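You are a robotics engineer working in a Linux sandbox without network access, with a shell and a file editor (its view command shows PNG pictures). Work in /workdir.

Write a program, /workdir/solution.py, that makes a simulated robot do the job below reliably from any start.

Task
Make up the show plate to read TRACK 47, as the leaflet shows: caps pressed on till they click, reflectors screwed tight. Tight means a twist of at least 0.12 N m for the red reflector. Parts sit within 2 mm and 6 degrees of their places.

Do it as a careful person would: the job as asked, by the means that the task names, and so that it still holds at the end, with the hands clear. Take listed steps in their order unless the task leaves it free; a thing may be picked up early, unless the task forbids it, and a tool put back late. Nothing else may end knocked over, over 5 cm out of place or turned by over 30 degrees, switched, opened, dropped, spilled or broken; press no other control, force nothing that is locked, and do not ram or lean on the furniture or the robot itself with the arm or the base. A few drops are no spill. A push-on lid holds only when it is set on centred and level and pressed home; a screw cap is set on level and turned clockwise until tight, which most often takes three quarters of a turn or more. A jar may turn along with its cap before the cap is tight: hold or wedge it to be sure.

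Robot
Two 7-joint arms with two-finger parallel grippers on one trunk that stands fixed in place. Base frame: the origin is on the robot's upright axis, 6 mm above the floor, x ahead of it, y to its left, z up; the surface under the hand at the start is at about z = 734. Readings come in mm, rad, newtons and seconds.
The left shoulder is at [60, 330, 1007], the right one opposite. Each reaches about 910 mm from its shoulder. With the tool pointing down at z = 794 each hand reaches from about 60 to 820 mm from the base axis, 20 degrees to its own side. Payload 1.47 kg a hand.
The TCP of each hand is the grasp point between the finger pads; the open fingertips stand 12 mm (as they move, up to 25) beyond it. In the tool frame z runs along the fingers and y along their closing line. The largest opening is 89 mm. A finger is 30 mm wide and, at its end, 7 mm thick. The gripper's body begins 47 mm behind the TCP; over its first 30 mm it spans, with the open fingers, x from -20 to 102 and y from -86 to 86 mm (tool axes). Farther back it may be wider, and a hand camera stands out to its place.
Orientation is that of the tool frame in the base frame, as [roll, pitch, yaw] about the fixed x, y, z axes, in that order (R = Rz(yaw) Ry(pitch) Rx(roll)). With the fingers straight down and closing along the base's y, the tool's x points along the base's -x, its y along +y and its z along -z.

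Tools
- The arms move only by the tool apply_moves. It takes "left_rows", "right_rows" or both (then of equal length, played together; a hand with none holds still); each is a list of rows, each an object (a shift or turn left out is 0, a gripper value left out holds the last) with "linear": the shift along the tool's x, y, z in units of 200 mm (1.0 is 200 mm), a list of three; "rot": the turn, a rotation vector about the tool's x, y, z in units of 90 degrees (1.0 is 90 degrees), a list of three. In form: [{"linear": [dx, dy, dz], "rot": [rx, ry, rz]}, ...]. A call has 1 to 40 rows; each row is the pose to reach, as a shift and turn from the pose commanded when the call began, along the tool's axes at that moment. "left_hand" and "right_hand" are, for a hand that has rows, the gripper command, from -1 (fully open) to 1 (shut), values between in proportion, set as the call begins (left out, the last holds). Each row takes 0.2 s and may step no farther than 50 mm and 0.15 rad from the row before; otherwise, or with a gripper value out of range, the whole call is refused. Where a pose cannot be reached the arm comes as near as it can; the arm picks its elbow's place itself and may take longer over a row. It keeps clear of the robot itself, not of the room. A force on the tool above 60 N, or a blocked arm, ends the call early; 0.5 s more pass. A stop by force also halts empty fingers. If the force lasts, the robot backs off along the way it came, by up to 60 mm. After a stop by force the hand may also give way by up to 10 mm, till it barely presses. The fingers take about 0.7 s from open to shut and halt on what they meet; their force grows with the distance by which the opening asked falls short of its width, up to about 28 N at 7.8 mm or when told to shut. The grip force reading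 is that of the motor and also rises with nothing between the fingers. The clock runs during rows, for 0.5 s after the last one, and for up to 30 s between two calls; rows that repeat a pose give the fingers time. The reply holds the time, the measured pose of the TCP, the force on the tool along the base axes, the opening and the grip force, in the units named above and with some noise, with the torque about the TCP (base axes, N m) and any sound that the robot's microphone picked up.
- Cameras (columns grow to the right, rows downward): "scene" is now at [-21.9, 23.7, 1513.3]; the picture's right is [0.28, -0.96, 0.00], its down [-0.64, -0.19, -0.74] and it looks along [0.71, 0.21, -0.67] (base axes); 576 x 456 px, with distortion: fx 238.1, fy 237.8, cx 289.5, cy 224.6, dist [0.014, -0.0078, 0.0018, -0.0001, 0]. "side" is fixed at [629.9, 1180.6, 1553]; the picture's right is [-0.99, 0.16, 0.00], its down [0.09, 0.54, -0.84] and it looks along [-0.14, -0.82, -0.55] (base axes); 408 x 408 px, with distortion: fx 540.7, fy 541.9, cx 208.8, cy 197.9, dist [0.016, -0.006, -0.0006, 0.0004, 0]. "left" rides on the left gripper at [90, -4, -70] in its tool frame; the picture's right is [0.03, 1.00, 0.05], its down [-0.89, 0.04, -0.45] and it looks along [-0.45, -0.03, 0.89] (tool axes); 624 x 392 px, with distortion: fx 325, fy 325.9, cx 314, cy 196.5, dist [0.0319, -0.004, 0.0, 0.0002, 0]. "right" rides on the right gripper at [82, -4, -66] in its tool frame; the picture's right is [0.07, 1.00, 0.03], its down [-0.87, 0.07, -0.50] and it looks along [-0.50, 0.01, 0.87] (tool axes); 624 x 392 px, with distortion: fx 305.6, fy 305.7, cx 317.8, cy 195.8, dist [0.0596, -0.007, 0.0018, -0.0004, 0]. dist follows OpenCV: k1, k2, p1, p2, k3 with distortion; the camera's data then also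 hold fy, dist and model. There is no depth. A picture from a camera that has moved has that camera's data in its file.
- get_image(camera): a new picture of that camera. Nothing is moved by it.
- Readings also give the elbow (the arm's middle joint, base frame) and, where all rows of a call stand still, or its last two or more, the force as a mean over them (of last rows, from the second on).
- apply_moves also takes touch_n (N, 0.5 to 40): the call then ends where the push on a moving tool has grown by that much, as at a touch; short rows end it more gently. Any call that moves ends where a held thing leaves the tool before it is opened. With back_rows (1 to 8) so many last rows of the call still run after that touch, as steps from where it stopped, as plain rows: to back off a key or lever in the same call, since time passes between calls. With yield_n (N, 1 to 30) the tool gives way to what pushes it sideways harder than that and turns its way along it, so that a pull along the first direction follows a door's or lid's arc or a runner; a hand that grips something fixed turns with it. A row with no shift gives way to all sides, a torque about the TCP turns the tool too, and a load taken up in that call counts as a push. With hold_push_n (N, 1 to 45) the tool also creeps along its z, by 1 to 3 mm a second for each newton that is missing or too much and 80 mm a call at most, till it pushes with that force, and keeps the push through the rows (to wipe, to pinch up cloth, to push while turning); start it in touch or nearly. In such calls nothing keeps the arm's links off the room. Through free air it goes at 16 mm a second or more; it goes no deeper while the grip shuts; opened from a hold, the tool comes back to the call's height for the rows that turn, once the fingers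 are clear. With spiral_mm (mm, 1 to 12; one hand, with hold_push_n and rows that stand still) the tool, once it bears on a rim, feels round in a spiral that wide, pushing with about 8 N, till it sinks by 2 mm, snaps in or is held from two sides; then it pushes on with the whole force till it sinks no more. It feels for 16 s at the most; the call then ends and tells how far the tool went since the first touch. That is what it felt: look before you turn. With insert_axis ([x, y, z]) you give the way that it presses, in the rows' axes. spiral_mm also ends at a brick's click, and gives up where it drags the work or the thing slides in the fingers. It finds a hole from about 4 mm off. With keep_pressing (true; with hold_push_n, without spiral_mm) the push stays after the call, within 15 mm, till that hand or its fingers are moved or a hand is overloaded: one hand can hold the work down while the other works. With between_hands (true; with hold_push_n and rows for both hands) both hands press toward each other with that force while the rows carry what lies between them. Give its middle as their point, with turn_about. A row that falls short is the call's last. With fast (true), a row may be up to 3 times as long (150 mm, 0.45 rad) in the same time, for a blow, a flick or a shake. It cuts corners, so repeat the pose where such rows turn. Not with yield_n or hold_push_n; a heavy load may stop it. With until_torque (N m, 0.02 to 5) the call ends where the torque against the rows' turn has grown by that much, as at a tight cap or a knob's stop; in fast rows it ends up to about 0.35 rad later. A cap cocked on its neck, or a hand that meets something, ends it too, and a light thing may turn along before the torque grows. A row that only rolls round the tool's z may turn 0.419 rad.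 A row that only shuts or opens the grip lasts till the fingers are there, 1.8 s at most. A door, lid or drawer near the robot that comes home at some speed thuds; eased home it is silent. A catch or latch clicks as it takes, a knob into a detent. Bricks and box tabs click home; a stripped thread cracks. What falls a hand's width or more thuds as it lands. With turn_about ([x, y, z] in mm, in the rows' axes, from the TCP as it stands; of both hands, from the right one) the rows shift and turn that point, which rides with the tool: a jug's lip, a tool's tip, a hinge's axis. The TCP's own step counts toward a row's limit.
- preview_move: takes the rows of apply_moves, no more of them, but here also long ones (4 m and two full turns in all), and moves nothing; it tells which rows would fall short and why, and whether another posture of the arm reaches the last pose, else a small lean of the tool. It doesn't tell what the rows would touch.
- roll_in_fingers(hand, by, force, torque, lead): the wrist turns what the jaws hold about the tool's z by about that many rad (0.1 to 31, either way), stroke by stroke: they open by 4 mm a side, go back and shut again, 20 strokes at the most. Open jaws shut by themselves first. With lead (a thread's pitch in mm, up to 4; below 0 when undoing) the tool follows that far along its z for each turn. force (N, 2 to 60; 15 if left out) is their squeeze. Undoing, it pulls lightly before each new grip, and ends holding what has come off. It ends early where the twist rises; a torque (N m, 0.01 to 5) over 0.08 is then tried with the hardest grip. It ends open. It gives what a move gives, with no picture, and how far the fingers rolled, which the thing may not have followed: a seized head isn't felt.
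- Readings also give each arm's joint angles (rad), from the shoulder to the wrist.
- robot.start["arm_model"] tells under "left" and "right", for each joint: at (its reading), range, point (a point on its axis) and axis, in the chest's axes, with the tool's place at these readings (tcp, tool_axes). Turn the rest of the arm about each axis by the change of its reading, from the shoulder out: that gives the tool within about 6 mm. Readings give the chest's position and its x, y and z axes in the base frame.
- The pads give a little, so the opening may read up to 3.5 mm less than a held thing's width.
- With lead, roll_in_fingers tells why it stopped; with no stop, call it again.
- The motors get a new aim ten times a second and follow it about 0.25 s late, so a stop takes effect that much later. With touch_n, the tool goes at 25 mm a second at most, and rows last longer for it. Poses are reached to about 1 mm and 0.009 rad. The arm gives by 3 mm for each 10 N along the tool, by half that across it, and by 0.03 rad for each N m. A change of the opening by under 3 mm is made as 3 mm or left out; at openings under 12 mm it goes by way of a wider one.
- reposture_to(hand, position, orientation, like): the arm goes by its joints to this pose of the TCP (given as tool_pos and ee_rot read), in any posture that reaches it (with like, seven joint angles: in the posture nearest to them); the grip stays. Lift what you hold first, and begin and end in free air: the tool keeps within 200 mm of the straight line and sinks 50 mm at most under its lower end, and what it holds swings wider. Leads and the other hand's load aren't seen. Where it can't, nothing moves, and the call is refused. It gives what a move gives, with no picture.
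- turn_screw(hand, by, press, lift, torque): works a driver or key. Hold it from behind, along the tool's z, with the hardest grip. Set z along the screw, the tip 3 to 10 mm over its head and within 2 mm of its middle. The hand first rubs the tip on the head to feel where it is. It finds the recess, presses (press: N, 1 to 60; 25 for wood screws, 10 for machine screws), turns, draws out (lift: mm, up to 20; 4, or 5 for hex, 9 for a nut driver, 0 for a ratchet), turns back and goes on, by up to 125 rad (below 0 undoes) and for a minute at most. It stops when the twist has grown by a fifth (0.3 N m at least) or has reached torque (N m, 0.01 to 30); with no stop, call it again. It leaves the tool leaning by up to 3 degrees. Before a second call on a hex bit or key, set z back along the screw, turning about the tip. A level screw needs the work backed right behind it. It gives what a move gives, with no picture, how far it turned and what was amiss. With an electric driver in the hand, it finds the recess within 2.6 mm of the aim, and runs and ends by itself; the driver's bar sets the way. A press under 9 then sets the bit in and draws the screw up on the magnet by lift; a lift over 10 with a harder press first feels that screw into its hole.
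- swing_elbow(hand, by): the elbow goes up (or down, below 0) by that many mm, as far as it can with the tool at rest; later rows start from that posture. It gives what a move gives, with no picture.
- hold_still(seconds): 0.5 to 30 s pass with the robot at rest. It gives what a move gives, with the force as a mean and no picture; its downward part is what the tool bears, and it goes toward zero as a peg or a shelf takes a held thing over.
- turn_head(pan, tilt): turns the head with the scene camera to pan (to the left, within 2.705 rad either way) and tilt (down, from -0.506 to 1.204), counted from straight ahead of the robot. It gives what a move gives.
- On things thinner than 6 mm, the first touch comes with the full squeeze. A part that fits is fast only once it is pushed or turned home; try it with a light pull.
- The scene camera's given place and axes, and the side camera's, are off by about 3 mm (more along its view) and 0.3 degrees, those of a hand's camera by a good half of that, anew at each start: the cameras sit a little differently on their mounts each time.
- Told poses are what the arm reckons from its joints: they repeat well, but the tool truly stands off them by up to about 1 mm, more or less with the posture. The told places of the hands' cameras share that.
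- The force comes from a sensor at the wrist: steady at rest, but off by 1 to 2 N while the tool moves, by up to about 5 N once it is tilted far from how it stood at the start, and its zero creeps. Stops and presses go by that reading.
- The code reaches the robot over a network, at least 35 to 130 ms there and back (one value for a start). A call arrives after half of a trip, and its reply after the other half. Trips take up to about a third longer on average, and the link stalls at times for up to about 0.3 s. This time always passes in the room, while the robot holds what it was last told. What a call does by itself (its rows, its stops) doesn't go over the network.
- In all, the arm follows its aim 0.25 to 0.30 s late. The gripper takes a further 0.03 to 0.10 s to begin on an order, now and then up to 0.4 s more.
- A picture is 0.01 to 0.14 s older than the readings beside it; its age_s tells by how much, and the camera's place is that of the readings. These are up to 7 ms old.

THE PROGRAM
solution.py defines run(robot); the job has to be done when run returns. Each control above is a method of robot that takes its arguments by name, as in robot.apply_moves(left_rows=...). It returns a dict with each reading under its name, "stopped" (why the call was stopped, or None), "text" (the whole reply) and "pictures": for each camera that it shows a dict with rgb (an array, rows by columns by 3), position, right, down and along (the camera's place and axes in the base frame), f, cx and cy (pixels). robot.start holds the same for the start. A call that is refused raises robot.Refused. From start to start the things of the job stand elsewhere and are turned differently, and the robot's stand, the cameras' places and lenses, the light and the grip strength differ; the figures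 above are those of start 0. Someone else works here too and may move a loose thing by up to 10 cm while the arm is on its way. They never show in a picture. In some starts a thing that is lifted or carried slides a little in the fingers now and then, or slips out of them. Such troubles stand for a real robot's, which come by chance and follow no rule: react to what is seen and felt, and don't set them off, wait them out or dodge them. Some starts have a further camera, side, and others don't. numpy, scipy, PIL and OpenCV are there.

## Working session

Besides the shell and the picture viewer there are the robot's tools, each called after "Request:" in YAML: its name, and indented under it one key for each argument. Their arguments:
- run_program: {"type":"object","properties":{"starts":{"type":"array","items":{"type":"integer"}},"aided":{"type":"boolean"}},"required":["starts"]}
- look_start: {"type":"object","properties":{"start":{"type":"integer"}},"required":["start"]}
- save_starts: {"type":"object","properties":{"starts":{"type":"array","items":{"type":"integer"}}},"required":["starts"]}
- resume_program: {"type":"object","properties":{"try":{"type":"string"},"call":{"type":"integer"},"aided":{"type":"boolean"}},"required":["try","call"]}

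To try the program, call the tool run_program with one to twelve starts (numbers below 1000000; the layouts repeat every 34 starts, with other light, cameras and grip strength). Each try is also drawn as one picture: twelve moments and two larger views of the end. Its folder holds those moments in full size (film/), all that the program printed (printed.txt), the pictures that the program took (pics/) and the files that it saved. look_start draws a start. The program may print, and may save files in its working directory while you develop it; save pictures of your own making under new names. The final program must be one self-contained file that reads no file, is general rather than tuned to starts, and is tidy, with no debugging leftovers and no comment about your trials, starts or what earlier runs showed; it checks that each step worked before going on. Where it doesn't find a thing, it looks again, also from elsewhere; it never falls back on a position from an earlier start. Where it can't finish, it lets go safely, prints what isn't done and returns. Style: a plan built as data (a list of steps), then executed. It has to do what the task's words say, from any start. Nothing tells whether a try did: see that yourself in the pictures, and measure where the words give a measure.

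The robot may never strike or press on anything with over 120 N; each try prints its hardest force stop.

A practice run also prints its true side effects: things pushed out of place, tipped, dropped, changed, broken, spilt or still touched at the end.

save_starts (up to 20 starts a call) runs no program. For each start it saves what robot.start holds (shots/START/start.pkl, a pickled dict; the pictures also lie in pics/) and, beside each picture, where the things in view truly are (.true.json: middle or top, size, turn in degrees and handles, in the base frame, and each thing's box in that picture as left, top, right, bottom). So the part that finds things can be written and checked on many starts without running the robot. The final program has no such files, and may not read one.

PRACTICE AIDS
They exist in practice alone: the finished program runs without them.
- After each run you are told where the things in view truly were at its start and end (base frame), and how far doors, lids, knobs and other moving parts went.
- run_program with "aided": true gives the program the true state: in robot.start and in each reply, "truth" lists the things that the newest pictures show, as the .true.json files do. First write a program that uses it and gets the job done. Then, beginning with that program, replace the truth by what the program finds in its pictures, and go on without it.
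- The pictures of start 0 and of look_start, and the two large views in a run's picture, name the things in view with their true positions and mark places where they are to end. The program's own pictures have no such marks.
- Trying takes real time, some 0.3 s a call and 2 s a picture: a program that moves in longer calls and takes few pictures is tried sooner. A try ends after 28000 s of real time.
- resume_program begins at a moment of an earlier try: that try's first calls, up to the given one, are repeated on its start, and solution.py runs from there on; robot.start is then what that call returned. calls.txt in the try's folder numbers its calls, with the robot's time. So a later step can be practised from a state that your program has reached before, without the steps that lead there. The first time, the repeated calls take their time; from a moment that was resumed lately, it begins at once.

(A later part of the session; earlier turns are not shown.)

```bash
cd /workdir && cat src/35_fit.py src/40_search.py
```

```text
# ---------------------------------------------------------------- fitting shapes to pictures

Box = namedtuple("Box", "frame low high")
Fit = namedtuple("Fit", "pose scale offset share count")


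def box_of(shape, frame, scale, margin=0.0):
    x, y = np.multiply(shape.half, scale) + margin
    return Box(frame, np.array([-x, -y, 0.0]), np.array([x, y, shape.height * scale + margin]))


def hidden(box, eye, points):
    """Which points the box hides from the eye."""
    start = carry(inverse(box.frame), eye)
    way = carry(inverse(box.frame), points) - start + 1e-9
    near, far = (box.low - start) / way, (box.high - start) / way
    enter, leave = np.minimum(near, far).max(1), np.maximum(near, far).min(1)
    return (enter < leave) & (enter < 1)


def edges_in_view(view, edges, frame, scale, covers):
    """The points, directions and contrasts of an edge table that the view should show."""
    sight = carry(inverse(frame), view.eye) / scale - edges[:, :3]
    aside = np.cross(edges[:, 3:6], sight)
    aside /= np.linalg.norm(aside, axis=1)[:, None] + 1e-9
    points = edges[:, :3] + aside * edges[:, 8:9]
    places = carry(frame, points * scale)
    side = np.where(edges[:, 8] > 0, 1, np.sign(sight[:, 2]))
    keep = view.shows(places) & np.choose(
        edges[:, 7].astype(int), [side > 0, side < 0, side * aside[:, 2] <= 0, side * aside[:, 2] >= 0])
    for box in covers:
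        keep &= ~hidden(box, view.eye, places)
    return points[keep], edges[keep, 3:6], (side * edges[:, 6])[keep]


def find_edges(image, pixels, ahead, contrast, radius):
    """Looks across each expected edge for the nearest strong step of its contrast."""
    ahead = ahead / (np.linalg.norm(ahead, axis=1)[:, None] + 1e-9)
    across = ahead[:, ::-1] * (-1, 1)
    offsets = np.arange(-radius - 1, radius + 1.01, 0.5)
    profile = sum(cv2.remap(image, np.float32(pixels[:, None] + offsets[:, None] * across[:, None]
                                              + k * ahead[:, None]), None, cv2.INTER_CUBIC,
                            borderMode=cv2.BORDER_REPLICATE) for k in (-1, 0, 1)) / 3
    slope = (profile[:, 2:] - profile[:, :-2]) * contrast[:, None]
    before, here, after = slope[:, :-2], slope[:, 1:-1], slope[:, 2:]
    merit = np.where((here >= before) & (here > after), here * np.exp(-0.5 * (offsets[2:-2] / radius) ** 2), 0)
    best = np.arange(len(pixels)), merit.argmax(1)
    fine = 0.25 * (before[best] - after[best]) / np.minimum(before[best] - 2 * here[best] + after[best], -1e-6)
    return pixels + (offsets[2:-2][best[1]] + fine)[:, None] * across, across, merit[best] > 1.8


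def fit(views, shape, guess, scale, shift, turn, radii, covers=(), stretch=0.0, calibrate=False):
    """Moves a shape from the guess till its edges lie on those in the views.

    shift, turn and stretch tell how far off the guess may be, in the shape's own axes. With
    calibrate, the offset of the camera that took the views is found too. The result's share is
    that of the expected edge points which were found in their place.
    """
    if shape is REFLECTOR and tilt_of(guess) > TIPPED:
        shape = TIPPED_REFLECTOR
    camera = [1.5, 1.5, 2.5, 0.003, 0.003, 0.003] if calibrate else [0] * 6
    spread = np.r_[np.broadcast_to(shift, 3), np.broadcast_to(turn, 3), stretch, camera]
    free = np.eye(13)[spread > 0] * spread
    state = np.zeros(len(free))

    def unpack(values):
        values = values @ free
        if calibrate:
            for view in views:
                view.correct(values[7:])
        return guess @ pose(values[:3], spin(values[3:6])), scale + values[6], values[7:]

    def misses(values):
        frame, size, _ = unpack(values)
        return np.concatenate([((view.project(carry(frame, points * size)) - seen) * across).sum(1)
                               for view, points, seen, across in matches])

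    for radius in radii:
        frame, size, _ = unpack(state)
        matches, count = [], 0
        for view in views:
            points, ways, contrast = edges_in_view(view, shape.edges, frame, size, covers)
            if len(points):
                pixels = view.project(carry(frame, points * size))
                ahead = view.project(carry(frame, points * size + 0.1 * ways)) - pixels
                seen, across, found = find_edges(view.tinted(shape.tint), pixels, ahead, contrast, radius)
                matches.append((view, points[found], seen[found], across[found]))
                count += len(points)
        if sum(len(match[1]) for match in matches) < 8:
            return Fit(*unpack(0 * state), 0.0, count)
        miss = misses(state)
        slopes = np.array([(misses(state + nudge) - miss) / 1e-3 for nudge in 1e-3 * np.eye(len(state))]).T
        step = np.zeros(len(state))
        for slack in (0.8, 0.6, 0.4, 0.3, 0.25, 0.25, 0.25):
            weighted = slopes.T / (1 + ((miss + slopes @ step) / (radius * slack)) ** 2)
            step = np.linalg.solve(weighted @ slopes + np.eye(len(state)), -weighted @ miss - state)
        state = state + step
    share = np.sum(np.abs(misses(state)) < 0.8) / count
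    return Fit(*unpack(state), float(share), count)


def fit_level(views, shape, guess, scale, shift, rise, turn, radii, covers=()):
    """A fit that slides and turns the shape on what it lies on, but doesn't tilt it."""
    upward = np.round(np.abs(guess[2, :3]))
    return fit(views, shape, guess, scale, shift + (rise - shift) * upward,
               turn * upward * (1, 1, bool(shape.period)), radii, covers)
# ---------------------------------------------------------------- finding things

def level_grid(frame, half, pitch):
    """Points of the frame's x-y plane, as a picture with x to the right and y upward."""
    xs, ys = (np.arange(-round(h / pitch), round(h / pitch) + 1) * pitch for h in half)
    x, y = np.meshgrid(xs, ys[::-1])
    return carry(frame, np.stack([x, y, 0 * x], -1))


def disc(radius):
    return cv2.getStructuringElement(cv2.MORPH_ELLIPSE, (2 * radius + 1,) * 2)


def bare_table(view, table):
    """The mask of the wide, even area under the camera: the table where nothing is on it."""
    shade = np.log(view.rgb + 25)
    detail = cv2.GaussianBlur(shade, (0, 0), 0.9) - cv2.GaussianBlur(shade, (0, 0), 4)
    slope = np.sqrt(sum(cv2.Sobel(detail, cv2.CV_32F, *order) ** 2 for order in ((1, 0), (0, 1))).mean(2)) / 8
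    grain = np.median(slope)
    _, pieces = cv2.connectedComponents(np.uint8(slope > max(0.004, 2.3 * grain)))
    lines = np.isin(pieces, pieces[slope > max(0.012, 4.5 * grain)])
    even = cv2.erode(np.uint8(~lines) & view.open, disc(2))
    _, areas = cv2.connectedComponents(even, connectivity=4)
    under = view.read(np.float32(areas), level_grid(flat((*view.eye[:2], table)), (130, 130), 5), cv2.INTER_NEAREST)
    counts = np.bincount(under.astype(int).ravel(), minlength=2)
    counts[0] = 0
    return cv2.dilate(np.uint8(np.isin(areas, np.nonzero(counts > 0.3 * counts.max())[0])), disc(5)) & view.open


def agreement(views, points):
    """How alike the views are, up to 1, where a grid of points appears in them."""
    seen = np.array([view.shows(points) for view in views])
    count = seen.sum(0)
    values = np.array([view.read(view.detail, points) for view in views]) * seen * (count > 1)
    power = (values ** 2).sum(0)
    return np.sum((values.sum(0) ** 2 - power) / np.maximum(count - 1, 1)) / (power.sum() + 1e-4 * count.size)


def slope_behind(views, foot, half):
    """The frame of a printed face that rises behind the foot's x axis; else None."""
    views = [view for view in views if view.shows(carry(foot, [(0, 30, 50)]))[0]][:6]
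    if len(views) < 2:
        return None
    faces = [foot @ pose((0, back, 0), spin((rise * DEG, 0, 0))) @ pose((0, 70, 0))
             for rise in range(35, 86, 5) for back in range(-10, 21, 5)]
    merits = [agreement(views, level_grid(face, (min(half, 180), 60), 4)) for face in faces]
    return faces[np.argmax(merits)] if max(merits) > max(0.65, np.median(merits) + 0.35) else None


def dark_oblongs(views, height):
    """The level poses where something dark has the plate's outline, the likeliest first."""
    middle = np.mean([view.eye for view in views], axis=0)
    grid = level_grid(flat((*middle[:2], height)), (480, 480), 3)
    picture = np.float32(sum(view.read(view.shade, grid) * view.shows(grid) for view in views)
                         / np.maximum(sum(view.shows(grid) for view in views), 1))
    merits = []
    for degrees in range(0, 180, 3):
        turn = cv2.getRotationMatrix2D((160, 160), -degrees, 1)
        turned = cv2.warpAffine(picture, turn, picture.shape)
        sides, ends = cv2.blur(turned, (15, 3)), cv2.blur(turned, (3, 15))
        steps = [np.roll(sides, (outer * way, along), (0, 1)) - np.roll(sides, (11 * way, along), (0, 1))
                 for way in (1, -1) for along in (-34, 0, 34) for outer in (16, 19)]
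        steps += [np.roll(ends, outer * way, 1) - np.roll(ends, 41 * way, 1) for way in (1, -1) for outer in (48, 53)]
        merit = np.mean(1 - np.exp(-3 * np.array(steps)), axis=0)
        merits.append(cv2.warpAffine(merit, turn, picture.shape, flags=cv2.WARP_INVERSE_MAP))
    merit, yaws = np.max(merits, axis=0), np.argmax(merits, axis=0) * 3 * DEG - math.pi
    for _ in range(5):
        column, row = cv2.minMaxLoc(merit)[3]
        cv2.circle(merit, (column, row), 25, 0, -1)
        yield flat(grid[row, column], yaws[row, column])


def find_plate(views, height):
    """The plate's fit in a set of views, given the table's height to about 25 mm; else None."""
    for guess in dark_oblongs(views, height + LEDGE):
        face = max((shifted(guess, UP * rise) for rise in range(-28, 29, 2)),
                   key=lambda frame: agreement(views, level_grid(frame, (175, 70), 2)))
        found = fit(views, PLATE, shifted(face, -UP * LEDGE), 0.985, (6, 6, 3), (0, 0, 0.05),
                    (10, 7, 5, 3, 2, 1.5), stretch=0.03)
        if found.share > 0.25:
            return found
    return None


def blobs(mask, long_side, short_side):
    """The middle (column, row) and direction of each blob whose sides lie in the given ranges."""
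    for outline in cv2.findContours(np.uint8(mask), cv2.RETR_LIST, cv2.CHAIN_APPROX_SIMPLE)[0]:
        middle, sides, degrees = cv2.minAreaRect(outline)
        if (cv2.contourArea(outline, True) < 0 and long_side[0] < max(sides) + 1 < long_side[1]
                and short_side[0] < min(sides) + 1 < short_side[1]):
            yield middle, -(degrees + 90 * (sides[1] > sides[0])) * DEG


GLYPHS = {sign: np.float32(np.clip(stroke_distance(sign, level_grid(np.eye(4), (11, 19), 1)[..., :2])
                                   - STROKE, -1, 1)) for sign in FONT}


def read_glyph(picture, middle):
    """The sign near a place of a level picture: its likeness, name, middle and direction."""
    turns = [cv2.getRotationMatrix2D(middle, -degrees, 1) + [[0, 0, 17 - middle[0]], [0, 0, 25 - middle[1]]]
             for degrees in range(0, 360, 5)]
    strip = np.vstack([cv2.warpAffine(picture, turn, (35, 51)) for turn in turns])
    best = (0, None, None, None)
    for sign, glyph in GLYPHS.items():
        likeness = cv2.matchTemplate(strip, glyph, cv2.TM_CCOEFF_NORMED)
        likeness[np.arange(len(likeness)) % 51 > 12] = 0
        _, top, _, (column, row) = cv2.minMaxLoc(likeness)
        if top > best[0]:
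            back = cv2.invertAffineTransform(turns[row // 51])
            best = top, sign, back @ (column + 11, row % 51 + 19, 1), row // 51 * 5 * DEG
    return best


def lumps(shade, low, high):
    """The middles (column, row) of the dark lumps whose radius lies in the given range."""
    dark = cv2.morphologyEx(shade, cv2.MORPH_BLACKHAT, np.ones((3 * high, 3 * high), np.uint8)) > 0.38
    depth = cv2.GaussianBlur(cv2.distanceTransform(np.uint8(dark), cv2.DIST_L2, 5), (0, 0), 1)
    rows, columns = np.nonzero((depth == cv2.dilate(depth, disc(high))) & (depth > low) & (depth < high))
    return zip(columns, rows)


Hint = namedtuple("Hint", "shape view sight yaw merit")


def hints(view, table, scale):
    """The lines of sight on which something looks like a part."""
    grid = level_grid(flat((*view.eye[:2], table + 10 * scale)), (360, 360), scale)
    bare = view.read(bare_table(view, table), grid, cv2.INTER_NEAREST) > 0
    if not bare.any():
        return []
    colours = np.log(view.read(view.rgb, grid) + 15)
    colours -= np.median(colours[bare], axis=0)
    colours[~view.shows(grid)] = 0
    shade, (red, green, blue) = colours.mean(2), cv2.split(colours)
    found = []
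    for at, _ in blobs(cv2.morphologyEx(shade, cv2.MORPH_BLACKHAT, disc(5)) > 0.4, (24, 46), (5, 30)):
        likeness, sign, at, yaw = read_glyph(np.exp(shade), at)
        if likeness > 0.72:
            found.append((TILES[sign], at, yaw, likeness))
    for least in (0.2, 0.42):
        found += [(RAIL, at, yaw, 1) for at, yaw in blobs(blue - red > least, (185, 240), (9, 42))]
    found += [(REFLECTOR, at, 0, 1) for at, _ in blobs(red - green > 0.5, (17, 29), (6, 29))]
    found += [(REFLECTOR, at, 0, 1) for at in lumps(green, 6, 15)]
    found += [(CAP, at, 0, 1) for at in lumps(blue, 4, 9)]
    return [Hint(shape, view, grid[0, 0] + scale * np.array([at[0], -at[1], 0]) - view.eye, yaw, merit)
            for shape, at, yaw, merit in found]


def guess_from(hint, floor, scale, tilt=0.0, turn=0.0):
    """The pose of a part that lies on the line of sight, on something at the floor's height."""
    lie = tipped(hint.shape, scale, tilt)
    marked = 0.92 if hint.shape.kind in ("tile", "reflector") and not tilt else 0.5
    height = floor + carry(lie, UP * marked * hint.shape.height * scale)[2]
    place = hint.view.eye + hint.sight * (height - hint.view.eye[2]) / hint.sight[2]
    return flat((*place[:2], floor), hint.yaw + turn) @ lie


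def covers_middle(shape, frame, other):
    return bool(np.all(np.abs((inverse(frame) @ other)[:2, 3]) < np.add(shape.half, 3)))


def find_parts(views, table, scale):
    """The shapes and poses of the parts that lie upright on the table, where the views agree."""
    sightings, parts = [], []
    for hint in (hint for view in views for hint in hints(view, table, scale)):
        grain = hint.view.lens[0, 0] / norm(hint.sight)
        found = fit_level([hint.view], hint.shape, guess_from(hint, table, scale), scale, 2, 0.1, 0.06,
                          (max(2.5, 2.5 * grain), 2, 1.5))
        if found.share > (0.5 if hint.shape.period else 0.8):
            sightings.append((hint.merit * found.share * grain, hint.shape, found.pose))
    for _, shape, frame in sorted(sightings, key=lambda sighting: -sighting[0]):
        if not any(covers_middle(*part, frame) for part in parts):
            nearest = sorted((view for view in views if view.shows([frame[:3, 3]])[0]),
                             key=lambda view: norm(view.eye - frame[:3, 3]))[:5]
            shares = [fit_level([view], shape, frame, scale, 2, 0.5, 0.03, (6, 3, 2, 1.5)).share for view in nearest]
            if shares and np.percentile(shares, 75) > (0.5 if shape.period else 0.75):
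                parts.append((shape, frame))
    return parts


def settle(views, hint, table, scale, covers):
    """The fit of a hinted part that may lie on any of its faces, or on other things."""
    def evidence(found):
        return (found.share - 0.4) * found.count

    shape, radii = hint.shape, (7, 5, 3, 2, 1.5)
    lies = [(0, 0)] if shape.kind == "tile" else [(0, 0), (90, 0)] if shape is RAIL else [
        (0, 0), (180, 0), *((90, turn) for turn in range(0, 360, 30))]
    lies = np.multiply(lies, DEG)
    resting = max((fit_level(views, shape, guess_from(hint, table, scale, *lie), scale, 3, 0.3, 0.3, radii)
                   for lie in lies), key=evidence)
    propped = max((fit(views, shape, guess_from(hint, table + rise, scale, *lie), scale, 4, 0.3, (9, *radii), covers)
                   for lie in lies for rise in (4, 12, 20)), key=evidence)
    return resting if evidence(resting) > 0.8 * evidence(propped) else propped
```

```bash
cd /workdir && cat src/50_arm.py src/55_terrain.py src/60_grips.py
```

```text
# ---------------------------------------------------------------- the arms

UPPER_ARM, UPPER_BEND = 297.7, 10.16 * DEG
FOREARM, FOREARM_BEND = 351.2, 12.75 * DEG
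WRIST_ASIDE, WRIST_BEHIND = 76.0, 247.0
WIDEST = 88.8
BEARING = 1.7
TABLE_NEAR = 740.0


class Trouble(Exception):
    """Something didn't go as planned."""


def tool_axes(yaw, pitch=0.0, roll=0.0):
    """Fingers down and the camera looking towards yaw; pitch swings the fingertips that way."""
    return spin(UP * yaw) @ spin((0, -pitch, 0)) @ spin((roll, 0, 0)) @ np.diag([-1.0, 1.0, -1.0])


def angles_of(tool):
    """The yaw, pitch and roll that give the tool's axes."""
    return Rotation.from_matrix(tool[:3, :3] @ tool_axes(0)).as_euler("ZYX") * (1, -1, 1)


def backed(tool, by):
    return tool @ pose((0, 0, -by))


def between(start, goal, pace, long_way=False):
    """Evenly spaced tool poses on the straight way, without the start."""
    shift, angles = goal[:3, 3] - start[:3, 3], angles_of(start)
    turn = wrap(angles_of(goal) - angles)
    if long_way:
        turn[0] -= math.copysign(2 * math.pi, turn[0])
    count = max(1, math.ceil(max(norm(shift) / pace, norm(turn) / 0.11)))
    return [pose(start[:3, 3] + shift * k / count, tool_axes(*angles + turn * k / count))
            for k in range(1, count + 1)]


class Arm:
    """One arm with its gripper and camera."""

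    def __init__(self, robot, side):
        self.robot, self.side = robot, side
        self.sign = 1 if side == "right" else -1
        self.reply = robot.start
        self.aim, self.adrift, self.held, self.sounds = self.tool, True, None, ""
        self.model = {name: np.array(robot.start["arm_model"][side][name], float)
                      for name in ("at", "range", "axis", "point", "tcp")}
        self.chest = pose(robot.start["chest position"])
        self.shoulder = carry(self.chest, self.model["point"][0])
        self.home = pose((500, -self.sign * 300, TABLE_NEAR + 270), tool_axes(-self.sign * 90 * DEG))
        self.camera_offset = np.zeros(6)
        picture = robot.start["pictures"].get(side) or robot.get_image(camera=side)["pictures"][side]
        self.mount = inverse(self.tool) @ View(picture, np.eye(4), WIDEST, self.camera_offset).told

    def reading(self, name):
        return np.array(self.reply[f"{self.side}_{name}"], float)

    @property
    def tool(self):
        return pose(self.reading("tool_pos"), Rotation.from_euler("xyz", self.reading("ee_rot")).as_matrix())

    @property
    def opening(self):
        return float(self.reading("grip_width"))

    @property
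    def joints(self):
        return self.reading("joint angles")

    @property
    def force(self):
        return self.reading("force")

    @property
    def clicked(self):
        return "snap" in self.sounds or "click" in self.sounds

    @property
    def parked(self):
        return norm(self.aim[:3, 3] - self.home[:3, 3]) < 10

    def call(self, control, aim, **arguments):
        """Uses a control that is to bring the tool to the aim; tells whether it got there."""
        self.reply = getattr(self.robot, control)(**arguments)
        self.sounds += str(self.reply.get("heard", ""))
        arrived = False
        if "row's line" in self.reply["text"]:
            self.aim = min(between(self.aim, aim, 0.1), key=lambda tool: norm(tool - self.tool))
        elif (aim is None or self.reply["stopped"] or apart(aim, self.tool) > 8 + 0.3 * norm(self.force)
              or any(words in self.reply["text"] for words in ("out of reach", "the measured one"))):
            self.aim = self.tool
        else:
            self.aim, arrived = aim, True
        self.adrift = not arrived or (self.adrift and control != "reposture_to")
        if self.held and (self.opening < self.held - 2.2 or "left the tool" in self.reply["text"]):
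            self.held = None
            raise Trouble(f"the part slipped from the {self.side} hand")
        return arrived

    def look(self):
        picture = self.robot.get_image(camera=self.side)["pictures"][self.side]
        return View(picture, self.mount, self.opening, self.camera_offset)

    def bearing(self, place):
        return math.atan2(place[1] - self.shoulder[1], place[0] - self.shoulder[0])

    def joints_for(self, tool, slack=False):
        """The joint angles for a tool pose with the elbow upright, or None if out of reach.

        Goals are planned without slack, so that they can still be corrected.
        """
        stretch, last_joint = (645, 2.95) if slack else (639, 2.8)
        along = tool[:3, 2]
        hub = tool[:3, 3] - WRIST_BEHIND * along - self.shoulder
        forearm = np.array([hub[0], hub[1], 0.0])
        for _ in range(3):
            aside = forearm - along * (forearm @ along)
            aside /= norm(aside) + 1e-9
            wrist = hub - WRIST_ASIDE * aside
            span, out = norm(wrist), norm(wrist[:2])
            if not 170 < span < stretch:
                return None
            upper = math.atan2(out, wrist[2]) - math.acos(
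                (UPPER_ARM ** 2 + span ** 2 - FOREARM ** 2) / (2 * UPPER_ARM * span))
            lower = FOREARM_BEND + math.atan2(out - UPPER_ARM * math.sin(upper),
                                              wrist[2] - UPPER_ARM * math.cos(upper))
            ahead = np.array([wrist[0], wrist[1], 0.0]) / out
            forearm = ahead * math.sin(lower) + UP * math.cos(lower)
        under = ahead * math.cos(lower) - UP * math.sin(lower)
        twist = math.atan2(along[1] * ahead[0] - along[0] * ahead[1], along @ under)
        bend = math.acos(np.clip(forearm @ along, -1, 1))
        last = math.atan2(-aside @ tool[:3, 1], aside @ tool[:3, 0])
        if abs(last) > last_joint or abs(twist) > 1.3 or bend < 0.2:
            return None
        return np.array([self.sign * math.atan2(wrist[1], wrist[0]), upper - UPPER_BEND, 0.0,
                         lower - upper + UPPER_BEND, self.sign * twist, bend, self.sign * last])

    def kinematics(self, joints):
        """The Jacobian (in m and rad) and the elbow's place at the joint angles."""
        frame, axes, points = self.chest, [], []
        for turn, axis, point in zip(joints - self.model["at"], self.model["axis"], self.model["point"]):
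            axes.append(frame[:3, :3] @ axis)
            points.append(carry(frame, point))
            frame = frame @ pose(point, spin(axis * turn)) @ pose(-point)
        return np.c_[np.cross(axes, carry(frame, self.model["tcp"]) - points) / 1000, axes].T, points[3]

    def postures(self, tool):
        """Joint angles for a tool pose with the elbow about upright, from the innermost outward."""
        upright = self.joints_for(tool, slack=True)
        if upright is None:
            return []
        swing = np.linalg.svd(self.kinematics(upright)[0])[2][-1]
        return sorted((upright + swing * amount for amount in (-0.5, -0.25, 0, 0.25, 0.5)),
                      key=lambda joints: -self.sign * self.kinematics(joints)[1][1])

    def tidy_rows(self, joints, poses):
        """How many of the poses the arm can follow before its elbow strays outward or far inward."""
        for count, (start, end) in enumerate(zip([self.aim] + poses, poses)):
            step = np.r_[(end - start)[:3, 3] / 1000, spin_of(end[:3, :3] @ start[:3, :3].T)]
            joints = joints + np.linalg.pinv(self.kinematics(joints)[0]) @ step
            bound = min(self.sign * self.shoulder[1], self.sign * (0.7 * self.shoulder[1] + 0.3 * end[1, 3]))
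            if (self.sign * self.kinematics(joints)[1][1] < bound - 12 or abs(joints[2]) > 0.7
                    or abs(joints[6]) > self.model["range"][6, 1] - 0.03):
                return count
        return len(poses)

    def reposture(self, goal, ahead=()):
        """Goes to a pose in free air by the joints, into the best posture for the poses ahead."""
        postures = self.postures(goal)
        if postures:
            with contextlib.suppress(self.robot.Refused):
                self.call("reposture_to", goal, hand=self.side, position=goal[:3, 3].tolist(),
                          orientation=Rotation.from_matrix(goal[:3, :3]).as_euler("xyz").tolist(),
                          like=max(postures, key=lambda joints: self.tidy_rows(joints, list(ahead))).tolist())

    def follow(self, poses, opening=None, **options):
        """Plays the poses as rows; tells whether the tool got to the last one."""
        if opening is not None:
            options[f"{self.side}_hand"] = float(np.clip(1 - 2 * opening / WIDEST, -1, 1))
        for first in range(0, len(poses), 40):
            batch = poses[first:first + 40]
            options[f"{self.side}_rows"] = [
                {"linear": (step[:3, 3] / 200).tolist(), "rot": (spin_of(step[:3, :3]) / (90 * DEG)).tolist()}
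                for step in inverse(self.aim) @ np.array(batch)]
            if not self.call("apply_moves", batch[-1], **options):
                return False
        return True

    def cruise(self, poses, opening=None):
        """Follows a long way in stretches; the elbow drifts on the way, so it is brought back in."""
        while poses:
            if self.adrift or self.tidy_rows(self.joints, poses[:4]) < len(poses[:4]):
                self.reposture(self.aim, poses)
            count = max(3, self.tidy_rows(self.joints, poses))
            if not self.follow(poses[:count], opening):
                raise Trouble(f"the {self.side} hand was held up: {self.reply['stopped'] or 'out of reach'}")
            poses = poses[count:]

    def move(self, goal, pace=30.0, rest=1, **options):
        return self.follow(between(self.aim, goal, pace) + [goal] * rest, **options)

    def feel(self, goal, near, beyond):
        """Sinks to the goal, creeping from near above it, till it bears lightly on something.

        Tells how far above the goal that is.
        """
        idle = self.force[2]
        for depth, pace in [(-near, 5)] + [(beyond, 1)] * 4:
            if self.aim[2, 3] > goal[2, 3] - depth + 1:
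                if not self.move(shifted(goal, -UP * depth), pace, rest=int(pace == 1), touch_n=2.5):
                    self.move(shifted(self.aim, -UP * BEARING))
                    if self.force[2] - idle > 1.2:
                        break
        return self.tool[2, 3] - goal[2, 3]

    def ease(self):
        self.move(shifted(self.aim, UP * BEARING), rest=0)

    def set_fingers(self, opening):
        self.held = None
        self.follow([self.aim] * 3, opening)

    def grasp(self, width):
        self.set_fingers(width - 4)
        if abs(self.opening - width) > 2:
            raise Trouble(f"the {self.side} fingers shut to {self.opening:.0f} mm, not {width:.0f}")
        self.held = self.opening

    def press_till_click(self, limit):
        """Presses down ever harder, giving way sideways, and comes back; tells whether it clicked."""
        start, idle = self.aim, self.force
        for _ in range(30):
            load = self.force - idle
            if self.clicked or load[2] > limit or not self.move(shifted(self.aim, (*0.12 * load[:2], -2.5))):
                break
        self.move(start, 10)
        return self.clicked

    def twist(self, enough):
        """Turns the tool clockwise bit by bit; tells the greatest torque (N m) that it met."""
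        idle, most = self.reading("ft_torque")[2], 0.0
        for _ in range(20):
            self.move(self.aim @ flat((0, 0, 0), 0.015))
            most = max(most, self.reading("ft_torque")[2] - idle)
            if most > enough:
                break
        return most

    def screw(self, by, torque, lead):
        """Rolls what lies between the fingers and turns the wrist back; tells whether it met a stop."""
        start, wrist, self.held = self.aim, self.joints[6], None
        self.call("roll_in_fingers", None, hand=self.side, by=by, force=28, torque=torque, lead=lead)
        stopped = bool(self.reply["stopped"])
        self.move(self.aim @ flat((0, 0, 0), self.sign * (wrist - self.joints[6]) / 2), rest=0)
        self.move(pose(self.aim[:3, 3], start[:3, :3]))
        return stopped
# ---------------------------------------------------------------- room for the hand

LEVELS = np.array([0, 4, 11, 19, 36, 50, 70, 90, 120, 160, 220])
CELL = 3.0


def slab(x_low, x_high, y_low, y_high, z, pitch):
    """Discs (x, y, z, radius) that cover a rectangle and its mirror image in y."""
    xs, ys = (np.linspace(a, b, math.ceil((b - a) / pitch) + 1) for a, b in ((x_low, x_high), (y_low, y_high)))
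    return np.unique([(x, side * y, z, pitch / 2) for x in xs for y in ys for side in (1, -1)], axis=0)


@functools.cache
def hand_outline(opening):
    """Sections through the fingers, their linkage, the camera and the wrist, in the tool's frame."""
    half, tip = opening / 2, fingertip(opening)
    return np.vstack([slab(-15, 15, half, half + 7, tip, 4), slab(-15, 15, half, half + 14, tip - 14, 6),
                      slab(-16, 16, half, half + 28, -12, 10), slab(-22, 22, 0, half + 42, -40, 14),
                      slab(20, 110, 0, 26, -47, 14), slab(20, 110, 0, 26, -90, 14)]
                     + [slab(-45, 45, 0, 60, z, 30) for z in (-90, -150, -210, -270)])


def outline_of(shape, scale, frame=np.eye(4)):
    discs = slab(-shape.half[0] * scale, shape.half[0] * scale, 0, shape.half[1] * scale, 0, 6)
    return np.c_[carry(frame, discs[:, :3]), discs[:, 3]]


class Terrain:
    """How high things may stand on the table: they end below every line of sight to bare table."""

    def __init__(self, views, table, shoulders):
        self.table = table
        self.grid = level_grid(flat((560, 0, table)), (540, 810), CELL)
        self.heights = np.full(self.grid.shape[:2], 999, np.float32)
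        for view in views:
            self.carve(view)
        bare = cv2.findNonZero(np.uint8(self.heights == 0))[:, 0]
        before_table = self.hull(np.vstack([bare, self.cells(shoulders)])) & ~self.hull(bare)
        self.heights[cv2.dilate(cv2.erode(np.uint8(before_table), disc(2)), disc(8)) > 0] = 0
        self.furnish([])

    def cells(self, points):
        index = np.round((np.asarray(points)[..., :2] - self.grid[0, 0, :2]) / (CELL, -CELL))
        return np.int32(np.clip(index, 0, np.array(self.heights.shape[::-1]) - 1))

    def hull(self, cells):
        return cv2.fillConvexPoly(np.zeros(self.heights.shape, np.uint8), cv2.convexHull(cells), 1) > 0

    def carve(self, view):
        bare = bare_table(view, self.table)
        for level in LEVELS[(LEVELS == 0) | (LEVELS > 15)]:
            free = view.read(bare, self.grid + UP * level, cv2.INTER_NEAREST) > 0
            self.heights[free & (self.heights > level)] = level

    def carve_slopes(self, views):
        """Frees the air over printed cards, which lean back from a straight edge of the bare table."""
        outlines = cv2.findContours(np.uint8(self.heights == 0), cv2.RETR_EXTERNAL, cv2.CHAIN_APPROX_NONE)[0]
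        columns, rows = cv2.approxPolyDP(max(outlines, key=len), 3, True)[:, 0].T
        corners = self.grid[rows, columns]
        for start, end in zip(corners, np.roll(corners, 1, axis=0)):
            half = norm(end - start) / 2
            foot = flat((start + end) / 2, math.atan2(*(end - start)[1::-1]))
            slope = slope_behind(views, foot, half) if half > 70 else None
            if slope is not None:
                x, y, _ = np.moveaxis(carry(inverse(foot), self.grid), -1, 0)
                height = (slope[:3, 3] - self.grid) @ slope[:3, 2] / slope[2, 2] + 6
                behind = (x > self.edge_end(foot, -half)) & (x < self.edge_end(foot, half)) & (y > -10)
                self.heights[behind] = np.minimum(self.heights, np.maximum(height, 10))[behind]

    def edge_end(self, foot, x):
        """How far beyond x the edge of the bare table goes on along the foot's x axis."""
        while list(self.bare_at(carry(foot, [(x, -20, 0), (x, 20, 0)]))) == [True, False] and abs(x) < 400:
            x += math.copysign(CELL, x)
        return x + math.copysign(10, x)

    def bare_at(self, points):
        cells = self.cells(points)
        return self.heights[cells[..., 1], cells[..., 0]] == 0

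    def footprint(self, box):
        corners = carry(box.frame, list(itertools.product(*zip(box.low, box.high))))
        return self.hull(self.cells(corners)), corners[:, 2].max() - self.table

    def level(self, box, height=0):
        """Takes a known thing's trace out of the map, or enters an unknown thing's height."""
        self.heights[self.footprint(box)[0]] = height

    def furnish(self, boxes):
        """Sets the known things that are in the way, besides all that is unknown."""
        heights = self.heights.copy()
        for mask, top in map(self.footprint, boxes):
            heights[mask] = np.maximum(heights[mask], top)
        self.room = np.array([cv2.distanceTransform(np.uint8(heights <= level + 0.5), cv2.DIST_L2, 5) * CELL
                              for level in LEVELS])

    def clearance(self, tools, outline):
        """The least level distance from the outline, at any of the tool poses, to what is as high."""
        points = np.array([carry(tool, outline[:, :3]) for tool in tools])
        level = np.searchsorted(LEVELS[1:], points[..., 2] - self.table - outline[:, 3] + 2)
        cells = self.cells(points)
        room = self.room[level, cells[..., 1], cells[..., 0]] - outline[:, 3]
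        return float(np.where(points[..., 2] - self.table < 2 * outline[:, 3] - 7, -99, room).min())
# ---------------------------------------------------------------- grips

# hold: the tool's pose in the part's frame; width: the part's between the pads; gap: the opening
# before the fingers shut; cost: how awkward it is; lie: the part's pose over the place where it
# is let go.
Grip = namedtuple("Grip", "hold width gap cost lie")

GRIP_HEIGHT = {"tile": 4.5, "rail": 5.0, "cap": 4.0, "reflector": 8.5}


def sole(tool, opening):
    """The height of the fingertips' lowest corner."""
    return carry(tool, [(x, side * (opening / 2 + 7), fingertip(opening))
                        for x in (-15, 15) for side in (1, -1)])[:, 2].min()


def make_grip(width, height, yaw, pitch=0.0, roll=0.0, along=0.0):
    """A grip with the fingertips at a height, moved along the part's x from its middle."""
    axes, gap = tool_axes(yaw, pitch, roll), width + (7 if roll and width < 30 else 14)
    corner = math.copysign(max(0.0, 15 - 5.3 / math.tan(2 * abs(pitch) + 1e-6)), pitch)
    hold = pose((along, 0, 0) - axes @ (corner, 0, fingertip(width) - 2), axes)
    return Grip(shifted(hold, UP * (height - min(sole(hold, width), sole(hold, gap)))), width, gap,
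                6 * abs(pitch) + 30 * abs(roll) + 0.02 * abs(along), np.eye(4))


def seating_grips(shape, scale):
    """The upright grips with which a part can be put in its place, clear of pins and laid tiles."""
    height = GRIP_HEIGHT[shape.kind] * scale
    if shape.kind == "tile":
        middle = POCKETS[shape.name[-1]] * scale
        past_pin = middle - math.copysign(PIN_X * scale, middle)
        along = math.copysign(20, past_pin) - past_pin if abs(past_pin) < 20 else 3
        return [make_grip(TILE_BODY * scale, height, yaw, along=along) for yaw in (0, math.pi)]
    yaws = (0, math.pi) if shape.period else np.arange(24) * 15 * DEG
    return [make_grip(2 * shape.half[1] * scale, height, yaw) for yaw in yaws]


def fetching_grips(shape, scale):
    """All grips, leaning ones too, that will do to move a part to a handier place."""
    if shape.kind == "tile":
        ways = [(TILE_BODY, GRIP_HEIGHT["tile"], 0, 0), (2 * shape.half[0], 1.2, 90 * DEG, 0)]
    elif shape.kind == "rail":
        ways = [(2 * shape.half[1], 1.2, 0, along) for along in (0, -45, 45, -88, 88)]
    else:
        ways = [(2 * shape.half[1], 1.2 if shape is CAP else 5.0, yaw, 0) for yaw in np.arange(12) * 15 * DEG]
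    rolls = np.array([0, -6, 6, -11, 11, -16, 16] if shape.period else [0]) * DEG
    return [make_grip(width * scale, height, yaw + flip, pitch * DEG, roll, along * scale)
            for width, height, yaw, along in ways for flip in (0, math.pi) for pitch in range(-48, 49, 8)
            for roll in rolls if height + abs(roll) * (width + 7) < shape.height - 2.5]


def righting_grips(shape, scale, tilt):
    """Grips for a part tipped about its x, which is turned back and let go so that it drops upright."""
    if shape is RAIL:
        width, depth, yaw, offsets, turns = shape.height * scale, -2, 0, (0, -45, 45), (45,)
    else:
        width, depth, yaw = 2 * shape.half[0] * scale, 2.5, 90 * DEG
        offsets, turns = range(-12, 13, 3), (0, 60, 70, 80, 90)
    grips = []
    for flip, pitch, offset in itertools.product((0, math.pi), np.arange(-48, 49, 8) * DEG, offsets):
        axes = spin((-tilt, 0, 0)) @ tool_axes(yaw + flip, pitch)
        if shape is RAIL:
            hold = pose(UP * shape.height * scale / 2 + (offset, 0, 0) - axes @ (
                math.copysign(10, pitch) * bool(pitch), 0, fingertip(width) - depth), axes)
        else:
            hold = pose(UP * shape.height * scale / 2 - axes @ (offset, 0, fingertip(width) - depth), axes)
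        if sole(tipped(shape, scale, tilt) @ hold, width) > 0.7:
            for turn in turns:
                lie = tipped(shape, scale, tilt - turn * DEG)
                drop = max(0.0, 0.7 - sole(lie @ hold, width))
                grips.append(Grip(hold, width, width + 12, 6 * abs(pitch) + drop + 0.25 * (90 - turn) + 0.02 * abs(offset),
                                  shifted(lie, UP * drop)))
    return grips
```

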